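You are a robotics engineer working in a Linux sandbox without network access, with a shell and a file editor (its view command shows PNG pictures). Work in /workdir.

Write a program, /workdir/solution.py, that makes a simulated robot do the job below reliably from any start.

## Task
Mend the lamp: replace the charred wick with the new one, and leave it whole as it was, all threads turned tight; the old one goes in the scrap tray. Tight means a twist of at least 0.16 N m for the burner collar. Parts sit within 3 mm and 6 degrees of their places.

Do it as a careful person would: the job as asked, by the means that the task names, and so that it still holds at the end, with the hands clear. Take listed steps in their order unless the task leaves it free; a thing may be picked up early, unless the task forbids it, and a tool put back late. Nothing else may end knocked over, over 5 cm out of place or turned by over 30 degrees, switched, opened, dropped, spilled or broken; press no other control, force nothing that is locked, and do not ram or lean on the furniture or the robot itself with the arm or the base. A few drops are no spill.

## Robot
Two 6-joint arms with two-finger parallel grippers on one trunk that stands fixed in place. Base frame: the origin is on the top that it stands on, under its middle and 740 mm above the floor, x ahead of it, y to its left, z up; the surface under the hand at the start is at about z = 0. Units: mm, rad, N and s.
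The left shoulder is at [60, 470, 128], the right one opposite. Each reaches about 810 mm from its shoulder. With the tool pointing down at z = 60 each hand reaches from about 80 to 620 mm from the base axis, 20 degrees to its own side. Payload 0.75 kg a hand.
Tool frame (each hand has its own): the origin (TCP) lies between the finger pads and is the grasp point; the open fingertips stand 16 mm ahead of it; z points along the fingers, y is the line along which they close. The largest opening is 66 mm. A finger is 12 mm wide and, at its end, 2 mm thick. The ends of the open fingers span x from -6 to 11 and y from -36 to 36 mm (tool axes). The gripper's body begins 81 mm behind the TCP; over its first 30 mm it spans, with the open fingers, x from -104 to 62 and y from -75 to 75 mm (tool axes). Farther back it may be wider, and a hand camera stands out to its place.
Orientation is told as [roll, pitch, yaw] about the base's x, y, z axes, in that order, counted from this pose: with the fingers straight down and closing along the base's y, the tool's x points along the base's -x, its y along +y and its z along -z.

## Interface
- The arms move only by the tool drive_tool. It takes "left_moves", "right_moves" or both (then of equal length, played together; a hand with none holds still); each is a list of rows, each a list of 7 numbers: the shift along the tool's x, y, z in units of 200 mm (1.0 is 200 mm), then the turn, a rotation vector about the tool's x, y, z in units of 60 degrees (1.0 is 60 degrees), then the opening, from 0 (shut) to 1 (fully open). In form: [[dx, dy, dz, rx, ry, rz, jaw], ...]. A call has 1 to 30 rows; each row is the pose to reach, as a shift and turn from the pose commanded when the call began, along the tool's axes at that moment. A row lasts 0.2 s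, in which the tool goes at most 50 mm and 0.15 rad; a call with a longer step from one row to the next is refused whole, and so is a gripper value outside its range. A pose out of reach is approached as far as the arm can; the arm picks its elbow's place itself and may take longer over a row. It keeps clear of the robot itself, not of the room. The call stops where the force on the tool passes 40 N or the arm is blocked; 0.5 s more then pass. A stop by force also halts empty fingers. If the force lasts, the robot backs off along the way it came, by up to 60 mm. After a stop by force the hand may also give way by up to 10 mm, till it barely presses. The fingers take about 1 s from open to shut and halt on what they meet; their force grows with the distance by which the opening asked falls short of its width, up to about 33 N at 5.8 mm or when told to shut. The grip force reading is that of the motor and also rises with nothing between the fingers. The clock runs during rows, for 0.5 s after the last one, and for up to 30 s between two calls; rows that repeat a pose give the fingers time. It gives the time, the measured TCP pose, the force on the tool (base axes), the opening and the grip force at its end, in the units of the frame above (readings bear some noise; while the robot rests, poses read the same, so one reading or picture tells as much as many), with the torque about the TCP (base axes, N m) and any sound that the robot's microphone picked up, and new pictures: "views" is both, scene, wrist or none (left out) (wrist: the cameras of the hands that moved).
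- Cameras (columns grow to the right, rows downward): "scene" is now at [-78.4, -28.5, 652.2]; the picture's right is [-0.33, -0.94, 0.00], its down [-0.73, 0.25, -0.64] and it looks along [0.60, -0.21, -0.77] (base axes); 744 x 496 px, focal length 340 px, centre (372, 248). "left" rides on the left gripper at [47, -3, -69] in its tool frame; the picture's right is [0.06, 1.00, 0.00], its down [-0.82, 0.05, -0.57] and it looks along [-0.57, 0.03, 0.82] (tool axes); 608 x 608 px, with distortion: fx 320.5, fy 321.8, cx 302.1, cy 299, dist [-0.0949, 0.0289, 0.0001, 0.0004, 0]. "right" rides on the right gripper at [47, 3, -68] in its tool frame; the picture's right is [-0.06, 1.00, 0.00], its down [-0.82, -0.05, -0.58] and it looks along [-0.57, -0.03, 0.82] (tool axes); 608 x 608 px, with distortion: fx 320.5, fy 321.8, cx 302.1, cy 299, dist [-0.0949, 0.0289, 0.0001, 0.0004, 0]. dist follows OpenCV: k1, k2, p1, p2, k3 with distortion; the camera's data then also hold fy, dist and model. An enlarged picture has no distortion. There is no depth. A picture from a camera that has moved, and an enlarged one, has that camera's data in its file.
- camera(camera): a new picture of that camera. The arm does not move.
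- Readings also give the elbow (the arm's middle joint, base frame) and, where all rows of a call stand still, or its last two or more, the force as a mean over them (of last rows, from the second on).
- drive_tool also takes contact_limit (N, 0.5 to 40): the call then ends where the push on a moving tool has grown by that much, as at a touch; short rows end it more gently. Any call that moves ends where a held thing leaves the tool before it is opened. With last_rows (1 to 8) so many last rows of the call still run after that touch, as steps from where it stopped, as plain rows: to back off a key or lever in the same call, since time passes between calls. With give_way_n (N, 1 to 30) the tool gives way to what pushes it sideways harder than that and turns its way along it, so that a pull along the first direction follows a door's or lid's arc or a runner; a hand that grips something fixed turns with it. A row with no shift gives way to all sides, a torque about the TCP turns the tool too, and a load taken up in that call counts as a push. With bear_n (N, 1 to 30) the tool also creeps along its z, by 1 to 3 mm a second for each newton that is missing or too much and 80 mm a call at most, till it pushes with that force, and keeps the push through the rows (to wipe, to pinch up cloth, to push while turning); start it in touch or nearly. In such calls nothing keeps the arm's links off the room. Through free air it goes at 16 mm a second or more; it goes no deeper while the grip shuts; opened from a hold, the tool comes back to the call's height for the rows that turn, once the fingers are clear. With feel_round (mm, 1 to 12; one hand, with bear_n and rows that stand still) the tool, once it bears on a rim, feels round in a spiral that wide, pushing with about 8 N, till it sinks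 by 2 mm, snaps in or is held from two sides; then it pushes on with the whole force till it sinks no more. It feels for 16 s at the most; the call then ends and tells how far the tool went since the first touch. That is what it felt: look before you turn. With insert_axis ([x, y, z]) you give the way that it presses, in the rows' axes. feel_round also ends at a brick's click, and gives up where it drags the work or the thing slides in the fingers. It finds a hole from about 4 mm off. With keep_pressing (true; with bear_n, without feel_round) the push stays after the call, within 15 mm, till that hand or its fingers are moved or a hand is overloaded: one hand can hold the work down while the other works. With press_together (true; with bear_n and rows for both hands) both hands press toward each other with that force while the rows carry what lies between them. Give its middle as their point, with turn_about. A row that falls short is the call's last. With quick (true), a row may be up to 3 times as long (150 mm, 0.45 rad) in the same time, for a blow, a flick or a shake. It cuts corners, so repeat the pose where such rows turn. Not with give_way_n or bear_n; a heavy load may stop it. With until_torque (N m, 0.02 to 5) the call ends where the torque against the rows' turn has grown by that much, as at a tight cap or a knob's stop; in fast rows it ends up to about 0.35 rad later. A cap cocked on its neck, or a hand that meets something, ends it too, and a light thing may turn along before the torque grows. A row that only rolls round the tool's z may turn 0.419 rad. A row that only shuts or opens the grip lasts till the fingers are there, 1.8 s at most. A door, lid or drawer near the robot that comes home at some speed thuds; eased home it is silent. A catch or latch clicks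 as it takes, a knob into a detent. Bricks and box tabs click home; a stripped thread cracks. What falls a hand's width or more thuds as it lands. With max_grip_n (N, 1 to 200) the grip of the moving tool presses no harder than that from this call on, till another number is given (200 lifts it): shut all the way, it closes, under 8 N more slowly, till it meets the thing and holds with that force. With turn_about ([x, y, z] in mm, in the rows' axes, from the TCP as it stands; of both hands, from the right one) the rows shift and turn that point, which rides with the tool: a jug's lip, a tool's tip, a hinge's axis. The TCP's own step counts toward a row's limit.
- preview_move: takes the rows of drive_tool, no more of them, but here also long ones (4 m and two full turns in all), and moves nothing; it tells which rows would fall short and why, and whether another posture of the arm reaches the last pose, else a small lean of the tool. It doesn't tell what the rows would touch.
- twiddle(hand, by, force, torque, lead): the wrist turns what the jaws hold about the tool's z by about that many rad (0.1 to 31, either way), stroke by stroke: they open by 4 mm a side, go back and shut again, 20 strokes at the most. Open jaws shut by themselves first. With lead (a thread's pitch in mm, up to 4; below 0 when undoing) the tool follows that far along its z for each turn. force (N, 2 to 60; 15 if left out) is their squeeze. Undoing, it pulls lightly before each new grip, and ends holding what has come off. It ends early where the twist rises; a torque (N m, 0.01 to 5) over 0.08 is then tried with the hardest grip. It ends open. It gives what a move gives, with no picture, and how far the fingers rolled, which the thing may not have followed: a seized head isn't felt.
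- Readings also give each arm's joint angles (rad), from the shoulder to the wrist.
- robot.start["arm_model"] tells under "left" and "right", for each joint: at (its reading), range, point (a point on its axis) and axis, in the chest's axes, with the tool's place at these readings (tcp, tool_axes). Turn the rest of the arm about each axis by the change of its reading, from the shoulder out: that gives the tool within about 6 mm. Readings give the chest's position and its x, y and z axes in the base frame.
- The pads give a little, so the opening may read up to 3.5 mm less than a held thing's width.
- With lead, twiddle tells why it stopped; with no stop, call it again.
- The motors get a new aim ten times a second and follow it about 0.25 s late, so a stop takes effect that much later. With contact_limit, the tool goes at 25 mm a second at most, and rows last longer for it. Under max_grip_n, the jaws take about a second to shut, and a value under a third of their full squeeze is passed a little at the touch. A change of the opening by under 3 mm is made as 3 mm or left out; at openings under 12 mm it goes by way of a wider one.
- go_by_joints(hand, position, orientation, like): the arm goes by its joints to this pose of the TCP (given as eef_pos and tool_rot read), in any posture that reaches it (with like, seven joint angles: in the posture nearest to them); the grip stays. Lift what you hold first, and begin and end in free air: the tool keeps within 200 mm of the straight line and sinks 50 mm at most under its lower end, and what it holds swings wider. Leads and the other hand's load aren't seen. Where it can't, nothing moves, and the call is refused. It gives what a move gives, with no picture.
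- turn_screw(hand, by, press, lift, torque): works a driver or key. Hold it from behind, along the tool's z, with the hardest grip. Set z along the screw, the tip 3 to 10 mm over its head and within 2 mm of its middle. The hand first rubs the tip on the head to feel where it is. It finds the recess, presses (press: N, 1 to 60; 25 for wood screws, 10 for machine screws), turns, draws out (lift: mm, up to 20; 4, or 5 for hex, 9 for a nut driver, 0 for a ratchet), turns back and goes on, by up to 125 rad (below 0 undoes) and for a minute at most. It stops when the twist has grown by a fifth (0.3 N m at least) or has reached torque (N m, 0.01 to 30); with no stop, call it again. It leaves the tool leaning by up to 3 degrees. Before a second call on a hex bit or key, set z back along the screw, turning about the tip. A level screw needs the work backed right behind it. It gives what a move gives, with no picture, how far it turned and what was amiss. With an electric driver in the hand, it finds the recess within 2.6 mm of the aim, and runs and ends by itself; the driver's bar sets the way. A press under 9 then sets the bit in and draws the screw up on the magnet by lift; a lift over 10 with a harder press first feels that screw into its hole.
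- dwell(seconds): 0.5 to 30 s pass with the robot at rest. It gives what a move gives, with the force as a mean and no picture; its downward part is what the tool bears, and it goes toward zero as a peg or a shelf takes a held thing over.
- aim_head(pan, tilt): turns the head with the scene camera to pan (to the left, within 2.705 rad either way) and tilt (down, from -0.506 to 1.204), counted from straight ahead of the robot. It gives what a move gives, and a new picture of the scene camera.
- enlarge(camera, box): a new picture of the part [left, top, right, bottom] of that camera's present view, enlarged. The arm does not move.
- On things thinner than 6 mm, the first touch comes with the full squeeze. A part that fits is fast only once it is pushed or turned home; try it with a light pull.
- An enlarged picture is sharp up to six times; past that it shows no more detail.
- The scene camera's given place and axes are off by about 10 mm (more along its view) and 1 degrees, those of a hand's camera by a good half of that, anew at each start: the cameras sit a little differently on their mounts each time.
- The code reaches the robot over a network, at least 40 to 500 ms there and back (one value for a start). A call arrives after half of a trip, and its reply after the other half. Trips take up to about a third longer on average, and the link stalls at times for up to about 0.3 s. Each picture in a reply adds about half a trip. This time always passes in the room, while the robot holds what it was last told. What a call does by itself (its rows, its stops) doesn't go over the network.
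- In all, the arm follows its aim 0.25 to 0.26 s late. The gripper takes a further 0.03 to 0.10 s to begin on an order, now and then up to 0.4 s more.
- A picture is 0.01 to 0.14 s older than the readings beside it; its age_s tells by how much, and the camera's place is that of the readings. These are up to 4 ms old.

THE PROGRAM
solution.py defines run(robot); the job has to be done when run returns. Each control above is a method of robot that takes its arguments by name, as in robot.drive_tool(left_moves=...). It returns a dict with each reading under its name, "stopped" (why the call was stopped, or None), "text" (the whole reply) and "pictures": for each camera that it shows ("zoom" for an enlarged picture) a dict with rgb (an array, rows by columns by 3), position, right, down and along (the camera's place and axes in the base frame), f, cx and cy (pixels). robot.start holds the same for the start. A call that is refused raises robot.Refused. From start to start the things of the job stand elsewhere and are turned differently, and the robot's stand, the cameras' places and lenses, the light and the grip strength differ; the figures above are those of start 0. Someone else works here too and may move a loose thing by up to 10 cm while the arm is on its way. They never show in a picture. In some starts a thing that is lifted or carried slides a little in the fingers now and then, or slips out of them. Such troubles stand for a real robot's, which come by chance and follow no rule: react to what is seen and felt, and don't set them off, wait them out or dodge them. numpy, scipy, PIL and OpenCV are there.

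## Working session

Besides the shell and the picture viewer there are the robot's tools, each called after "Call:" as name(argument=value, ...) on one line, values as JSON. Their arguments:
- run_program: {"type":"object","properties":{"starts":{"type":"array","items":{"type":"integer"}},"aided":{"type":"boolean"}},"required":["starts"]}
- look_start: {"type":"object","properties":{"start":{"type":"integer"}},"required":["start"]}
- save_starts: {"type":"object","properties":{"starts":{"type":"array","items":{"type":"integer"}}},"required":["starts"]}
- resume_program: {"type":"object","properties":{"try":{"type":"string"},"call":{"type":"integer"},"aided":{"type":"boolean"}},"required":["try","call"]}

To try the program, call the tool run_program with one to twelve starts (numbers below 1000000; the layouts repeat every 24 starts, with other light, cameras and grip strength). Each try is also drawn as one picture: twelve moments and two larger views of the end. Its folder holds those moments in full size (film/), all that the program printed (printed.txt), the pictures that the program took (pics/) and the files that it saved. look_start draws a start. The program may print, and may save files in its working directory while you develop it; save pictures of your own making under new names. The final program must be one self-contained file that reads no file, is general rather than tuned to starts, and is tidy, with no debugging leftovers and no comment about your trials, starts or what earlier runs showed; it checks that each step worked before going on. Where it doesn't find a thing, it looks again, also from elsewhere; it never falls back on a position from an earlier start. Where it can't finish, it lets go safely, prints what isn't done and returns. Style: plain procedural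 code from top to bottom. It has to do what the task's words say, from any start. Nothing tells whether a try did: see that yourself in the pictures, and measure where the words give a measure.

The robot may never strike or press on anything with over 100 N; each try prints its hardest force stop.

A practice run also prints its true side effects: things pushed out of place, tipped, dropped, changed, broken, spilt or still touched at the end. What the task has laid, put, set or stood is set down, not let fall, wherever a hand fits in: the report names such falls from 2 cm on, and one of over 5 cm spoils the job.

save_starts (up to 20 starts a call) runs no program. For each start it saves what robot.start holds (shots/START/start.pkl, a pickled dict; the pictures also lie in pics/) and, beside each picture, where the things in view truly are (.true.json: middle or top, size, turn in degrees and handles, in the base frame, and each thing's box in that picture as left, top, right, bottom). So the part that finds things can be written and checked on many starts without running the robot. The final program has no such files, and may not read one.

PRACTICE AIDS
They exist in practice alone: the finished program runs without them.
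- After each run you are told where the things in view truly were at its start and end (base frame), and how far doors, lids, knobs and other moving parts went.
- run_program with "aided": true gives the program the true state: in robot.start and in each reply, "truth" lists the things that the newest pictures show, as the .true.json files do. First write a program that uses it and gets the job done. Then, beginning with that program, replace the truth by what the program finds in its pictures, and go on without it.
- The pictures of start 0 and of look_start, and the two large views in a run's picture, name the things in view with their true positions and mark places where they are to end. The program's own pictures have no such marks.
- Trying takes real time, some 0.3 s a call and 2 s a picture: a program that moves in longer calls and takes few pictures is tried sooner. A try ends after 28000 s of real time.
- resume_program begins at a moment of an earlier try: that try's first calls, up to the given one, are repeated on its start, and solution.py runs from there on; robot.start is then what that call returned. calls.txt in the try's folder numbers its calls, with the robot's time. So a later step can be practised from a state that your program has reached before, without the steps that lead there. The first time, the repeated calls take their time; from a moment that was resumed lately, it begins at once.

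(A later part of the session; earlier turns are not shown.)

```bash
cd /workdir; ls; ls src tools runs | head -100; grep RES runs/022_start37/say.txt
```

```text
__pycache__
old
pics
runs
shots
solution.py
src
start0
tools
view
runs:
003_start3
004_start3
005_start0
006_start0
006_start13
006_start8
007_start1
008_start1
009_start1
010_start1
011_start1
012_start1
013_start24
013_start25
013_start26
013_start27
013_start28
013_start29
013_start30
013_start31
013_start32
013_start33
013_start34
013_start35
014_start24
014_start25
015_start24
016_start24
016_start25
017_start25
018_start25
018_start26
018_start27
018_start28
019_start26
020_start26
021_start36
021_start37
021_start38
021_start39
021_start40
021_start41
022_start37

src:
a2_shapes.py
a_const.py
b_geom.py
c_see.py
d_arm.py
dev.py
e_world.py
ex.py
f_find.py
g_handle.py
h_job.py
resume.py
x1.py
x2.py
x3.py
x4.py

tools:
b1.py
b2.py
ba.py
ba2.py
d1.py
ed.py
fr.py
fr2.py
fr3.py
fr4.py
fr5.py
lay.py
lib.py
mk.sh
mont.py
p1.py
rect.py
rep.sh
s1.py
servo.py
state.py
stops.py
t1.py
t10.py
t11.py
t12.py
t2.py
t3.py
t4.py
t5.py
t6.py
t7.py
t8.py
t9.py
v.py
[10 608s] RES A fail [0.2 0.5 0.6] [-1.2 0.2 0. ] [-1.2 0.4 -0.1] pivot 0.1 true [332  61  85] y-117 t0 [334.8 63.1  0.7]
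[20 621s] RES B direct [-0.1 0. -0.2] [-1.3 0.1 -0.2] [-0.3 0.3 -2.4] pivot 0.1 true [332  61  85] y-117 t0 [334.7 63.2  0.5]
[30 634s] RES C direct [ 0.3 0. -0.8] [-0.5 0.  1.9] [-1.1 0.4 -1.4] [-1.1 0.5 -3.5] pivot 0.1 true [332  62  85] y-117 t0 [335.2 63.1  0.3]
[44 653s] RES A direct [-0.4 -0.1 -0.1] [0.3 0.2 3. ] [-0.7 1.1 -1.2] [ 0.8 -0.2 -4.3] pivot 0.1 true [332  62  85] y-117 t0 [334.8 63.6  0.4]
[62 677s] RES B fail [ 0.8 0.6 -0.1] [-1.1 0.  0.2] [ 1.1 0.2 -0.2] [1.4 0.2 0.1] [-0.9 -0.1 -0.6] pivot 0.1 true [331  62  85] y-130 t0 [335.2 62.9  0.6]
[72 690s] RES C direct [ 0.5 -0. -0.6] [ 0.4 -0. -0.3] [-0.2 0.6 -0.9] [-0.1 -0.3 -4.4] pivot 0.1 true [331  62  85] y-130 t0 [335.1 63.3  0.6]
[82 704s] RES A fail [-0.1 0.5 1.1] [-1.4 0.3 3.1] [-0.4 0.8 0.9] pivot 10.6 true [332  62  85] y-130 t0 [334.4 63.7  0.7]
[96 723s] RES B direct [ 0.3 -0.1 -0.3] [ 0.5 -0.1 -0.1] [-0.2 -0.3 -1.7] [ 0.3 -0. -3. ] pivot 10.6 true [332  62  85] y-129 t0 [335.  63.4  0.6]
[106 736s] RES C direct [ 0.2 0.1 -0.8] [-0.4 0.1 -0.6] [-0.4 -0.1 -1. ] [ 0. -0.3 -3. ] pivot 10.6 true [332  62  85] y-129 t1 [334.9 63.7  0.9]
[116 749s] RES A fail [-0.1 0.1 0. ] [-0.9 0.1 1.4] [-0.2 0.1 -0.2] pivot 10.6 true [332  61  85] y-132 t0 [335.  63.6  0.6]
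[126 762s] RES B direct [0.5 0.1 0.5] [-0. -0. -0.3] [-0.5 -0. -1.6] [-0.1 -0.2 -3. ] pivot 10.6 true [332  61  85] y-132 t0 [334.7 63.5  0.8]
[144 786s] RES C wiggle [ 0.1 -0.3 0.3] [-0.9 -0.2 -0. ] [-0.9 0.2 -0.7] [-1.2 0.1 -1.3] [-0.6 0.4 -1.5] [-1.1 0.8 -1.3] [-0.5 -0.7 -2.2] pivot 10.6 true [332  61  85] y-135 t1 [335.  63.4  0.7]
[154 799s] RES A fail [0.1 0.1 0.8] [-0.9 0.2 0.3] [-1.2 0.4 0. ] pivot 10.6 true [332  61  85] y-135 t0 [334.8 63.6  0.4]
[162 809s] RES B direct [-0.4 0.4 0.7] [-0.4 -0.5 -0.2] [-0.5 0.5 -1.9] pivot 10.6 true [332  61  85] y-135 t0 [335.1 63.6  0.7]
[178 831s] RES C fail [-0.1 -0.1 0.2] [-0.4 -0.1 1.6] [-0.5 -0.2 -0.6] [-1.3 -0.3 -0.7] [-0.8 0.2 -1.4] [-1.  0.4 -1.3] [-0.5 -0. -0.5] pivot 10.6 true [332  61  85] y-135 t0 [334.7 63.6  0.5]
[188 844s] RES A direct [0.1 0.1 0.4] [-0.5 -0.1 1.1] [-0.8 -0.5 -1.4] [-0.7 0.5 -3. ] pivot 10.6 true [332  61  85] y-133 t0 [335.1 63.3  0.4]
[198 857s] RES B direct [ 0.5 -0.1 0.1] [0.1 0.7 0.7] [-1.1 -0.4 -0.6] [-0.6 0.4 -2.9] pivot 10.6 true [332  61  85] y-133 t0 [335.  63.2  0.5]
[212 875s] RES C direct [-0. -0.4 0.5] [-0.6 0.3 1.7] [-0.8 0.3 -1.4] [ 0.3 0.3 -2.8] pivot 10.6 true [332  61  85] y-133 t1 [334.8 64.1  0.9]
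[220 886s] RES A fail [-0.1 -0.1 0.7] [-0.8 -0.2 0.7] [-0.4 0.  0.1] pivot 10.6 true [332  62  85] y-134 t0 [334.8 63.7  0.7]
[230 898s] RES B direct [ 0.1 -0.7 0.5] [ 1.4 0.1 -1.5] [-0.2 -0. -2.8] pivot 10.6 true [332  62  85] y-134 t0 [334.9 63.6  0.5]
[240 912s] RES C direct [-0.4 0.1 0.6] [-0.7 0.5 0.8] [-0.7 0.1 -0.8] [ 0. -0. -2.4] pivot 10.6 true [332  62  85] y-134 t1 [335.2 63.7  0.7]
[254 930s] RES A direct [-0.3 -0.4 -0. ] [-0.4 -0.2 0.3] [ 1.  0.4 -2.3] pivot 10.6 true [332  62  85] y-134 t0 [335.  63.3  0.5]
[264 943s] RES B direct [-0.4 -0.4 -0.1] [-0.1 -0.1 0.3] [ 0.8 -0. -2.4] pivot 10.6 true [332  62  85] y-134 t0 [335.  63.6  0.4]
[278 961s] RES C direct [-0.6 -0.2 0.8] [ 0.2 -0.6 1.5] [-0.6 -0.3 -0.8] [-0.5 -0.5 -2.8] pivot 8.6 true [332  62  85] y-134 t0 [335.1 63.6  0.7]
[286 972s] RES A direct [-0.4 0.1 0.9] [-0.  0.4 -0.5] [ 0.1 -0.2 -2.9] pivot 8.6 true [332  62  85] y-133 t0 [335.  63.2  0.9]
[296 984s] RES B direct [ 0.5 0.3 -0.7] [ 0.3 0.4 -0. ] [-0.1 0.5 -2.2] pivot 8.6 true [332  62  85] y-133 t0 [335.  63.2  0.6]
[306 998s] RES C direct [-0.5 -0.2 -0. ] [ 0.5 0.5 -0.4] [-0.2 0.4 -1. ] [ 0.6 0.2 -2.8] pivot 8.6 true [331  62  85] y-132 t0 [335.1 63.6  0.8]
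[314 1010s] RES A direct [-0.1 -0.5 1.1] [-0.8 0.8 1.5] [-0. -0.1 -2.7] pivot 17.4 true [331  62  85] y-132 t0 [335.  63.7  0.6]
[328 1029s] RES B wiggle [ 0.7 -0.1 -1.1] [ 0.2 -0.1 0.1] [-0.3 0.1 0.1] [-0.4 0.1 0.1] [ 0.  0.2 -3.1] pivot 17.4 true [331  62  85] y-132 t0 [335.3 63.4  0.4]
[346 1054s] RES C wiggle [-0.1 -0.7 -0.2] [-0.4 -0.  0.1] [-0.4 0. -1.3] [-0.4 -0.1 -1.6] [-1.  0.4 -0.7] [-1.  0.2 -0.8] [ 1.5 0.4 -2.8] pivot 14.1 true [331  62  85] y-132 t0 [335.2 63.6  0.5]
```

```bash
cd /workdir; wc -l src/*.py; cat tools/mk.sh; cat src/a_const.py src/a2_shapes.py src/b_geom.py
```

```text
    56 src/a2_shapes.py
    53 src/a_const.py
   142 src/b_geom.py
   222 src/c_see.py
   213 src/d_arm.py
    37 src/dev.py
   167 src/e_world.py
     8 src/ex.py
   313 src/f_find.py
   526 src/g_handle.py
    50 src/h_job.py
     5 src/resume.py
    13 src/x1.py
    15 src/x2.py
    21 src/x3.py
    34 src/x4.py
  1875 total
#!/bin/bash
cd /workdir/src; cat a_const.py a2_shapes.py b_geom.py c_see.py d_arm.py e_world.py f_find.py g_handle.py h_job.py "$@" > ../solution.py; python3 -m py_compile ../solution.py
"""Mends an oil lamp: takes it apart, changes the wick and builds it up again.

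All lengths are in mm. Every part is a turned shape, so it is found by fitting its known outline
to the edges in a picture. The hand cameras are calibrated on the fingers, and the arms on the lamp.
"""
from types import SimpleNamespace

import cv2
import numpy as np
from scipy.optimize import least_squares
from scipy.spatial.transform import Rotation

UP = np.array([0.0, 0.0, 1.0])
HANDS = ("left", "right")
SHOULDER = {"left": np.array([60.0, 470.0, 128.0]), "right": np.array([60.0, -470.0, 128.0])}
SIDE = {"left": -1.0, "right": 1.0}
UPPER_ARM, ELBOW_SKEW, FOREARM, HAND_LENGTH = 305.9, 0.1970, 300.0, 199.8
TOOL_DOWN = np.diag([-1.0, 1.0, -1.0])
JOINT_LIMITS = np.array([[-2.9, -1.6, 0.52, -1.4, 0.45, -2.9], [2.9, 1.17, 2.9, 1.4, 2.13, 2.9]])
ROBOT_FEET = [(0, 0, 62, 70), (0, 0, 38, 700), (60, 470, 112, 100), (60, -470, 112, 100)]
TRAVEL_ROOM, TIGHT_ROOM = 28.0, -1.0
FULL_OPEN = 66.0
HOVER = 20.0
HOSTS = ("lamp", "block")
TABLE_MIDDLE = np.array([340.0, 0.0, 0.0])
GRIP_DEPTH = 8.0
SPINS, WIDE_SPINS = (0, 30, -30, 60, -60, 85, -85), (110, -110, 135, -135, 160, -160)
DIPS = (40, 33, 25, 15, 0)

# The collar: the wrist's stroke (degrees) and the twists (N m) at which it is snug, tight and stuck.
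STROKE, SNUG, TIGHT, STUCK = 220.0, 0.17, 0.5, 0.6

# Views of a place (mm back from it, height, pitch, spin), and the places round the lamp to which a search goes.
LAMP_VIEWS = [(180, 290, 5, 0), (280, 290, 15, 0), (180, 280, 10, 45), (180, 280, 10, -45), (200, 150, 10, 0),
              (30, 300, 25, 0), (0, 205, 0, 0), (0, 205, 0, 85), (0, 205, 0, -85), (120, 200, 25, 0)]
WIDE_VIEWS = [(back, 285, pitch, spin) for spin in (0, 45, -45) for back, pitch in ((60, 10), (0, 0), (130, 20))]
CLOSE_VIEWS = [(20, height, pitch, spin) for height in (130, 200) for spin in (0, 50, -50) for pitch in (0, 20)]
CLOSE_VIEWS += WIDE_VIEWS
HOST_VIEWS = {"lamp": [(110, height, 20, spin) for height in (215, 280) for spin in (0, 45, -45)] + LAMP_VIEWS,
              "block": CLOSE_VIEWS}
SEARCH_PLACES = [(120, 0), (70, 130), (70, -130), (-80, 120), (-80, -120), (-150, 0), (60, 320), (60, -320),
                 (-150, 280), (-150, -280)]

# How far each joint's aim has to lead it: for its sag, for its friction, and for both again with the arm's reach.
LEAD = np.array([[0, 3, 0, 0], [-16, 12, -13, 8], [-7, 7, -10, 0], [0, 1.5, 0, 0], [0, 3, 0, 0], [0, 2, 0, 0]]) / 1000

FAINT_EDGE = 15.0
EDGE_COLOURS = 290 * np.array([[0.48, 0.53, 0.70], [-0.72, -0.21, 0.66], [0.50, -0.82, 0.28]]).T * [0.9, 2.5, 2.5]

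# Outline of one finger in the tool frame, y counted from its pad, and the samples on each edge.
FINGER = np.array([[16.08, 19.22, -24.11], [8.3, 2.33, 15.1], [8.37, 0.04, 15.68], [-1.56, -0.06, 15.61],
                   [-14.38, 3.49, -19.33], [-26.71, 6.91, -52.92], [-24.87, 7.57, -57.56], [-18.46, 7.96, -59.83]])
FINGER_SAMPLES = (24, 0, 8, 20, 24, 4, 4)

# Profiles (radius, height, mark), from the foot up the outside. A mark of 1 is a corner that shows
# as a line; -1 begins a stretch that hides other things but gives no edge of its own.
PROFILES = {
    "base": [(0, 0), (70, 0), (70, 4.8), (49.5, 14), (35.9, 24, -1), (36, 24.1), (59.8, 34.3), (63.7, 39.2),
             (64.75, 59.2), (61.7, 66.1), (50, 73.9), (40.2, 80.4), (24, 85.5, -1), (0, 85)],
    "tube": [(0, 85, -1), (21, 85), (21, 92), (20, 93), (16.6, 93, 1), (16.6, 85.1, -1), (9, 85.1), (9, 138.8),
             (8, 141, 1), (5.1, 141, 1), (4, 140, 1), (4, 120, -1), (0, 120)],
    "wick": [(9.6, 0, -1), (16, 0, 1), (16, 5, 1), (12.5, 5, 1), (12.5, 55, 1), (9.6, 55, 1), (9.6, 0.1)],
    "collar": [(21.5, 0, -1), (26.87, 0, 1), (26.87, 14, 1), (15.5, 14), (15.5, 44), (14.5, 46), (13, 46, 1),
               (13, 12, -1), (21.5, 12)],
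    "spreader": [(0, 0), (2.5, 0), (3.5, 2), (3.5, 18, -1), (10.5, 18, 1), (10.5, 32.2), (14.45, 34), (14.45, 36.2),
                 (13.9, 37), (0, 37)],
    "gallery": [(16, 0, 1), (29, 0, 1), (29, 14, -1), (29, 24, -1), (28.9, 19, -1), (27.5, 19, -1), (24.6, 4, -1),
                (18.6, 4), (18.6, 14.15, 1), (16, 14.15, 1), (16, 0.1, 1), (16.1, 0.05)],
    "chimney": [(22, 0), (24, 0, 1), (23.9, 18), (26.3, 32), (28.8, 42), (29, 52), (28.2, 62), (24.7, 74), (21.8, 86),
                (21.1, 100), (20.2, 150, 1), (18.1, 150, 1), (18.1, 149)],
    "block": [(0, 0, -1), (29, 0, -1), (29, 24, -1), (4.5, 24, 1), (4.5, 4, -1), (0, 4)],
    "tray": [(0, 0, -1), (0, 30)],
}

# The loose parts: where they are held (height, width) when upright, on their side and upside down; the squeeze; the
# hand's pitches that suit; their height when seated on the lamp; the heights at which their foot has to find its way
# over or into something; the leans from which they right themselves on the table; and their lean on their side.
WICK = SimpleNamespace(holds=((43, 24), (43, 24), (30, 24)), force=12, pitches=(0, 15, 30),
                       seat=85, entries=(141,), leans=(0, 7, 14), side=94)
PARTS = {
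    "old wick": WICK,
    "new wick": WICK,
    "collar": SimpleNamespace(holds=((11, 53), (36, 30), (7, 53)), force=18, pitches=(0,),
                              seat=85, entries=(127,), leans=(0, 12, 24, 36), side=111),
    "spreader": SimpleNamespace(holds=((35, 27.5), (35, 27.5), (7, 6.5)), force=16, pitches=(15, 30, 0),
                                seat=123, entries=(141,), leans=(), side=76),
    "gallery": SimpleNamespace(holds=((11, 57.5),) * 3, force=16, pitches=(0, 12),
                               seat=99, entries=(160, 131), leans=(0, 15, 30, 45), side=90),
    "chimney": SimpleNamespace(holds=((108, 41), (108, 41), (10, 48)), force=16, pitches=(20, 30),
                               seat=103, entries=(160, 123), leans=(0, 6), side=95),
}
OBSTACLE_RADIUS = {"tube": 12, "block": 43, "tray": 86}
BLOCK_TOP, BLOCK_SEAT, TRAY_FLOOR, THREAD_START = 24.0, 6.0, 4.0, 90.0

# How things look: the radius and the heights of their coloured body, the least and the most of its redness,
# warmth and lightness against the table, and the share of their outline that a true fit finds.
BRASS = (-0.15, 0.5, -9), (0.45, 9, 9)
WOOD = (-0.15, -0.22, -0.5), (0.15, 0.25, 0.4)
LOOKS = {
    "lamp": (62, 40, 70, (-9, -9, -9), (-0.3, 9, 9), 0.4),
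    "tray": (67, 10, 20, (0.5, -9, -9), (9, 9, 9), 0.0),
    "block": (32, 10, 24, (-0.05, 0.17, -0.9), (0.35, 0.95, 9), 0.5),
    "new wick": (12.5, 8, 55, (-0.25, -0.9, -9), (0.1, -0.15, 9), 0.3),
    "old wick": (12.5, 8, 55, (-0.25, -0.9, -9), (0.3, -0.05, -0.1), 0.3),
    "chimney": (24, 10, 145, (-0.25, -0.8, -0.5), (0.1, -0.08, 9), 0.18),
    "gallery": (28, 3, 20, *BRASS, 0.35),
    "collar": (22, 5, 40, *BRASS, 0.35),
    "spreader": (13, 20, 37, *BRASS, 0.35),
}

S = SimpleNamespace()


class Trouble(Exception):
    """A step that could not be done."""


# ---------------------------------------------------------------- geometry

def unit(v):
    return v / np.maximum(np.linalg.norm(v, axis=-1, keepdims=True), 1e-12)


def turn(rotvec):
    return cv2.Rodrigues(np.asarray(rotvec, float))[0]


def rotvec(matrix):
    return Rotation.from_matrix(matrix).as_rotvec()


def across(axis):
    """Two unit vectors at right angles to an axis."""
    u = unit(np.cross([0.0, 1.0, 0.0] if abs(axis[1]) < 0.9 else [1.0, 0.0, 0.0], axis))
    return u, np.cross(axis, u)


def at(xy, z):
    return np.array([xy[0], xy[1], z], float)


def gap(a, b):
    """Distance seen from above."""
    return float(np.hypot(a[0] - b[0], a[1] - b[1]))


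def lean(axis, other=UP):
    """Angle between two directions in degrees."""
    return float(np.degrees(np.arccos(np.clip(axis @ other, -1, 1))))


def upright(axis):
    return lean(axis) < 6


def leaning(degrees, heading):
    """The direction that leans from the vertical toward a heading, both in degrees."""
    return turn(UP * np.radians(heading)) @ turn([0, np.radians(degrees), 0]) @ UP


def heading_of(v):
    return float(np.degrees(np.arctan2(v[1], v[0])))


def forward(hand, q):
    """TCP, tool axes and elbow for six joint angles."""
    side = SIDE[hand]
    out = np.array([np.cos(side * q[0]), np.sin(side * q[0]), 0.0])
    hinge = np.array([-out[1], out[0], 0.0])
    elbow = SHOULDER[hand] + UPPER_ARM * (out * np.sin(q[1] + ELBOW_SKEW) + UP * np.cos(q[1] + ELBOW_SKEW))
    fore = out * np.sin(q[1] + q[2]) + UP * np.cos(q[1] + q[2])
    hinge = turn(fore * side * q[3]) @ hinge
    z = turn(hinge * q[4]) @ fore
    y = turn(z * side * q[5]) @ hinge
    return elbow + FOREARM * fore + HAND_LENGTH * z, np.column_stack([np.cross(y, z), y, z]), elbow


def inverse(hand, p, axes):
    """Six joint angles for a tool pose, elbow up."""
    side, z = SIDE[hand], axes[:, 2]
    wrist = p - HAND_LENGTH * z - SHOULDER[hand]
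    bearing, span = np.arctan2(wrist[1], wrist[0]), np.linalg.norm(wrist)
    slope = np.arctan2(np.hypot(wrist[0], wrist[1]), wrist[2])
    upper = slope - np.arccos(min(1.0, (UPPER_ARM ** 2 + span ** 2 - FOREARM ** 2) / (2 * UPPER_ARM * span)))
    lower = slope + np.arccos(min(1.0, (FOREARM ** 2 + span ** 2 - UPPER_ARM ** 2) / (2 * FOREARM * span)))
    out = np.array([np.cos(bearing), np.sin(bearing), 0.0])
    hinge, fore = np.array([-out[1], out[0], 0.0]), out * np.sin(lower) + UP * np.cos(lower)
    bend = unit(np.cross(fore, z))
    bend = bend if bend @ hinge >= 0 else -bend
    return np.array([side * bearing, upper - ELBOW_SKEW, lower - upper + ELBOW_SKEW,
                     side * np.arctan2(np.cross(hinge, bend) @ fore, hinge @ bend),
                     np.arctan2(np.cross(fore, z) @ bend, fore @ z),
                     side * np.arctan2(np.cross(bend, axes[:, 1]) @ z, bend @ axes[:, 1])])


def outward(hand, p):
    """Level direction from a shoulder to a place."""
    return unit(at(p, 0) - at(SHOULDER[hand], 0))


def posture(hand, p, pitch=0.0, spin=0.0):
    """Tool axes at a place: fingers down, pitched away from the shoulder, then spun about the vertical (degrees)."""
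    return turn(UP * np.radians(heading_of(outward(hand, p)) + spin)) @ turn([0, -np.radians(pitch), 0]) @ TOOL_DOWN


def swing_onto(a, b):
    """The shortest turn that takes one direction to another."""
    return turn(unit(np.cross(a, b) + 1e-9 * across(a)[0]) * np.radians(lean(a, b)))


def project(pic, points):
    """Pixels of points in a picture."""
    d = np.asarray(points, float) - pic["position"]
    depth = np.maximum(d @ pic["along"], 1.0)
    x, y = d @ pic["right"] / depth, d @ pic["down"] / depth
    if pic.get("dist") is not None:
        k = pic["dist"]
        r2 = np.minimum(x * x + y * y, 2.5)
        g = 1 + k[0] * r2 + k[1] * r2 * r2
        x, y = (x * g + 2 * k[2] * x * y + k[3] * (r2 + 2 * x * x), y * g + k[2] * (r2 + 2 * y * y) + 2 * k[3] * x * y)
    return np.stack([pic["f"] * x + pic["cx"], pic.get("fy", pic["f"]) * y + pic["cy"]], -1)


def ray(pic, uv):
    """Directions in which pixels look."""
    uv = np.asarray(uv, float)
    x = x0 = (uv[..., 0] - pic["cx"]) / pic["f"]
    y = y0 = (uv[..., 1] - pic["cy"]) / pic.get("fy", pic["f"])
    if pic.get("dist") is not None:
        k = pic["dist"]
        for _ in range(10):
            r2 = x * x + y * y
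            g = 1 + k[0] * r2 + k[1] * r2 * r2
            x, y = ((x0 - 2 * k[2] * x * y - k[3] * (r2 + 2 * x * x)) / g,
                    (y0 - k[2] * (r2 + 2 * y * y) - 2 * k[3] * x * y) / g)
    return unit(x[..., None] * pic["right"] + y[..., None] * pic["down"] + pic["along"])


def on_level(pic, uv, z):
    """Where pixels meet the level plane at a height."""
    d = ray(pic, uv)
    return pic["position"] + d * ((z - pic["position"][2]) / np.minimum(d[..., 2:], -1e-3))


def placed(pic, position, axes):
    """The same picture with its camera at another pose."""
    return dict(pic, position=position, right=axes[:, 0], down=axes[:, 1], along=axes[:, 2])


def camera_axes(pic):
    return Rotation.from_matrix(np.column_stack([pic["right"], pic["down"], pic["along"]])).as_matrix()
```

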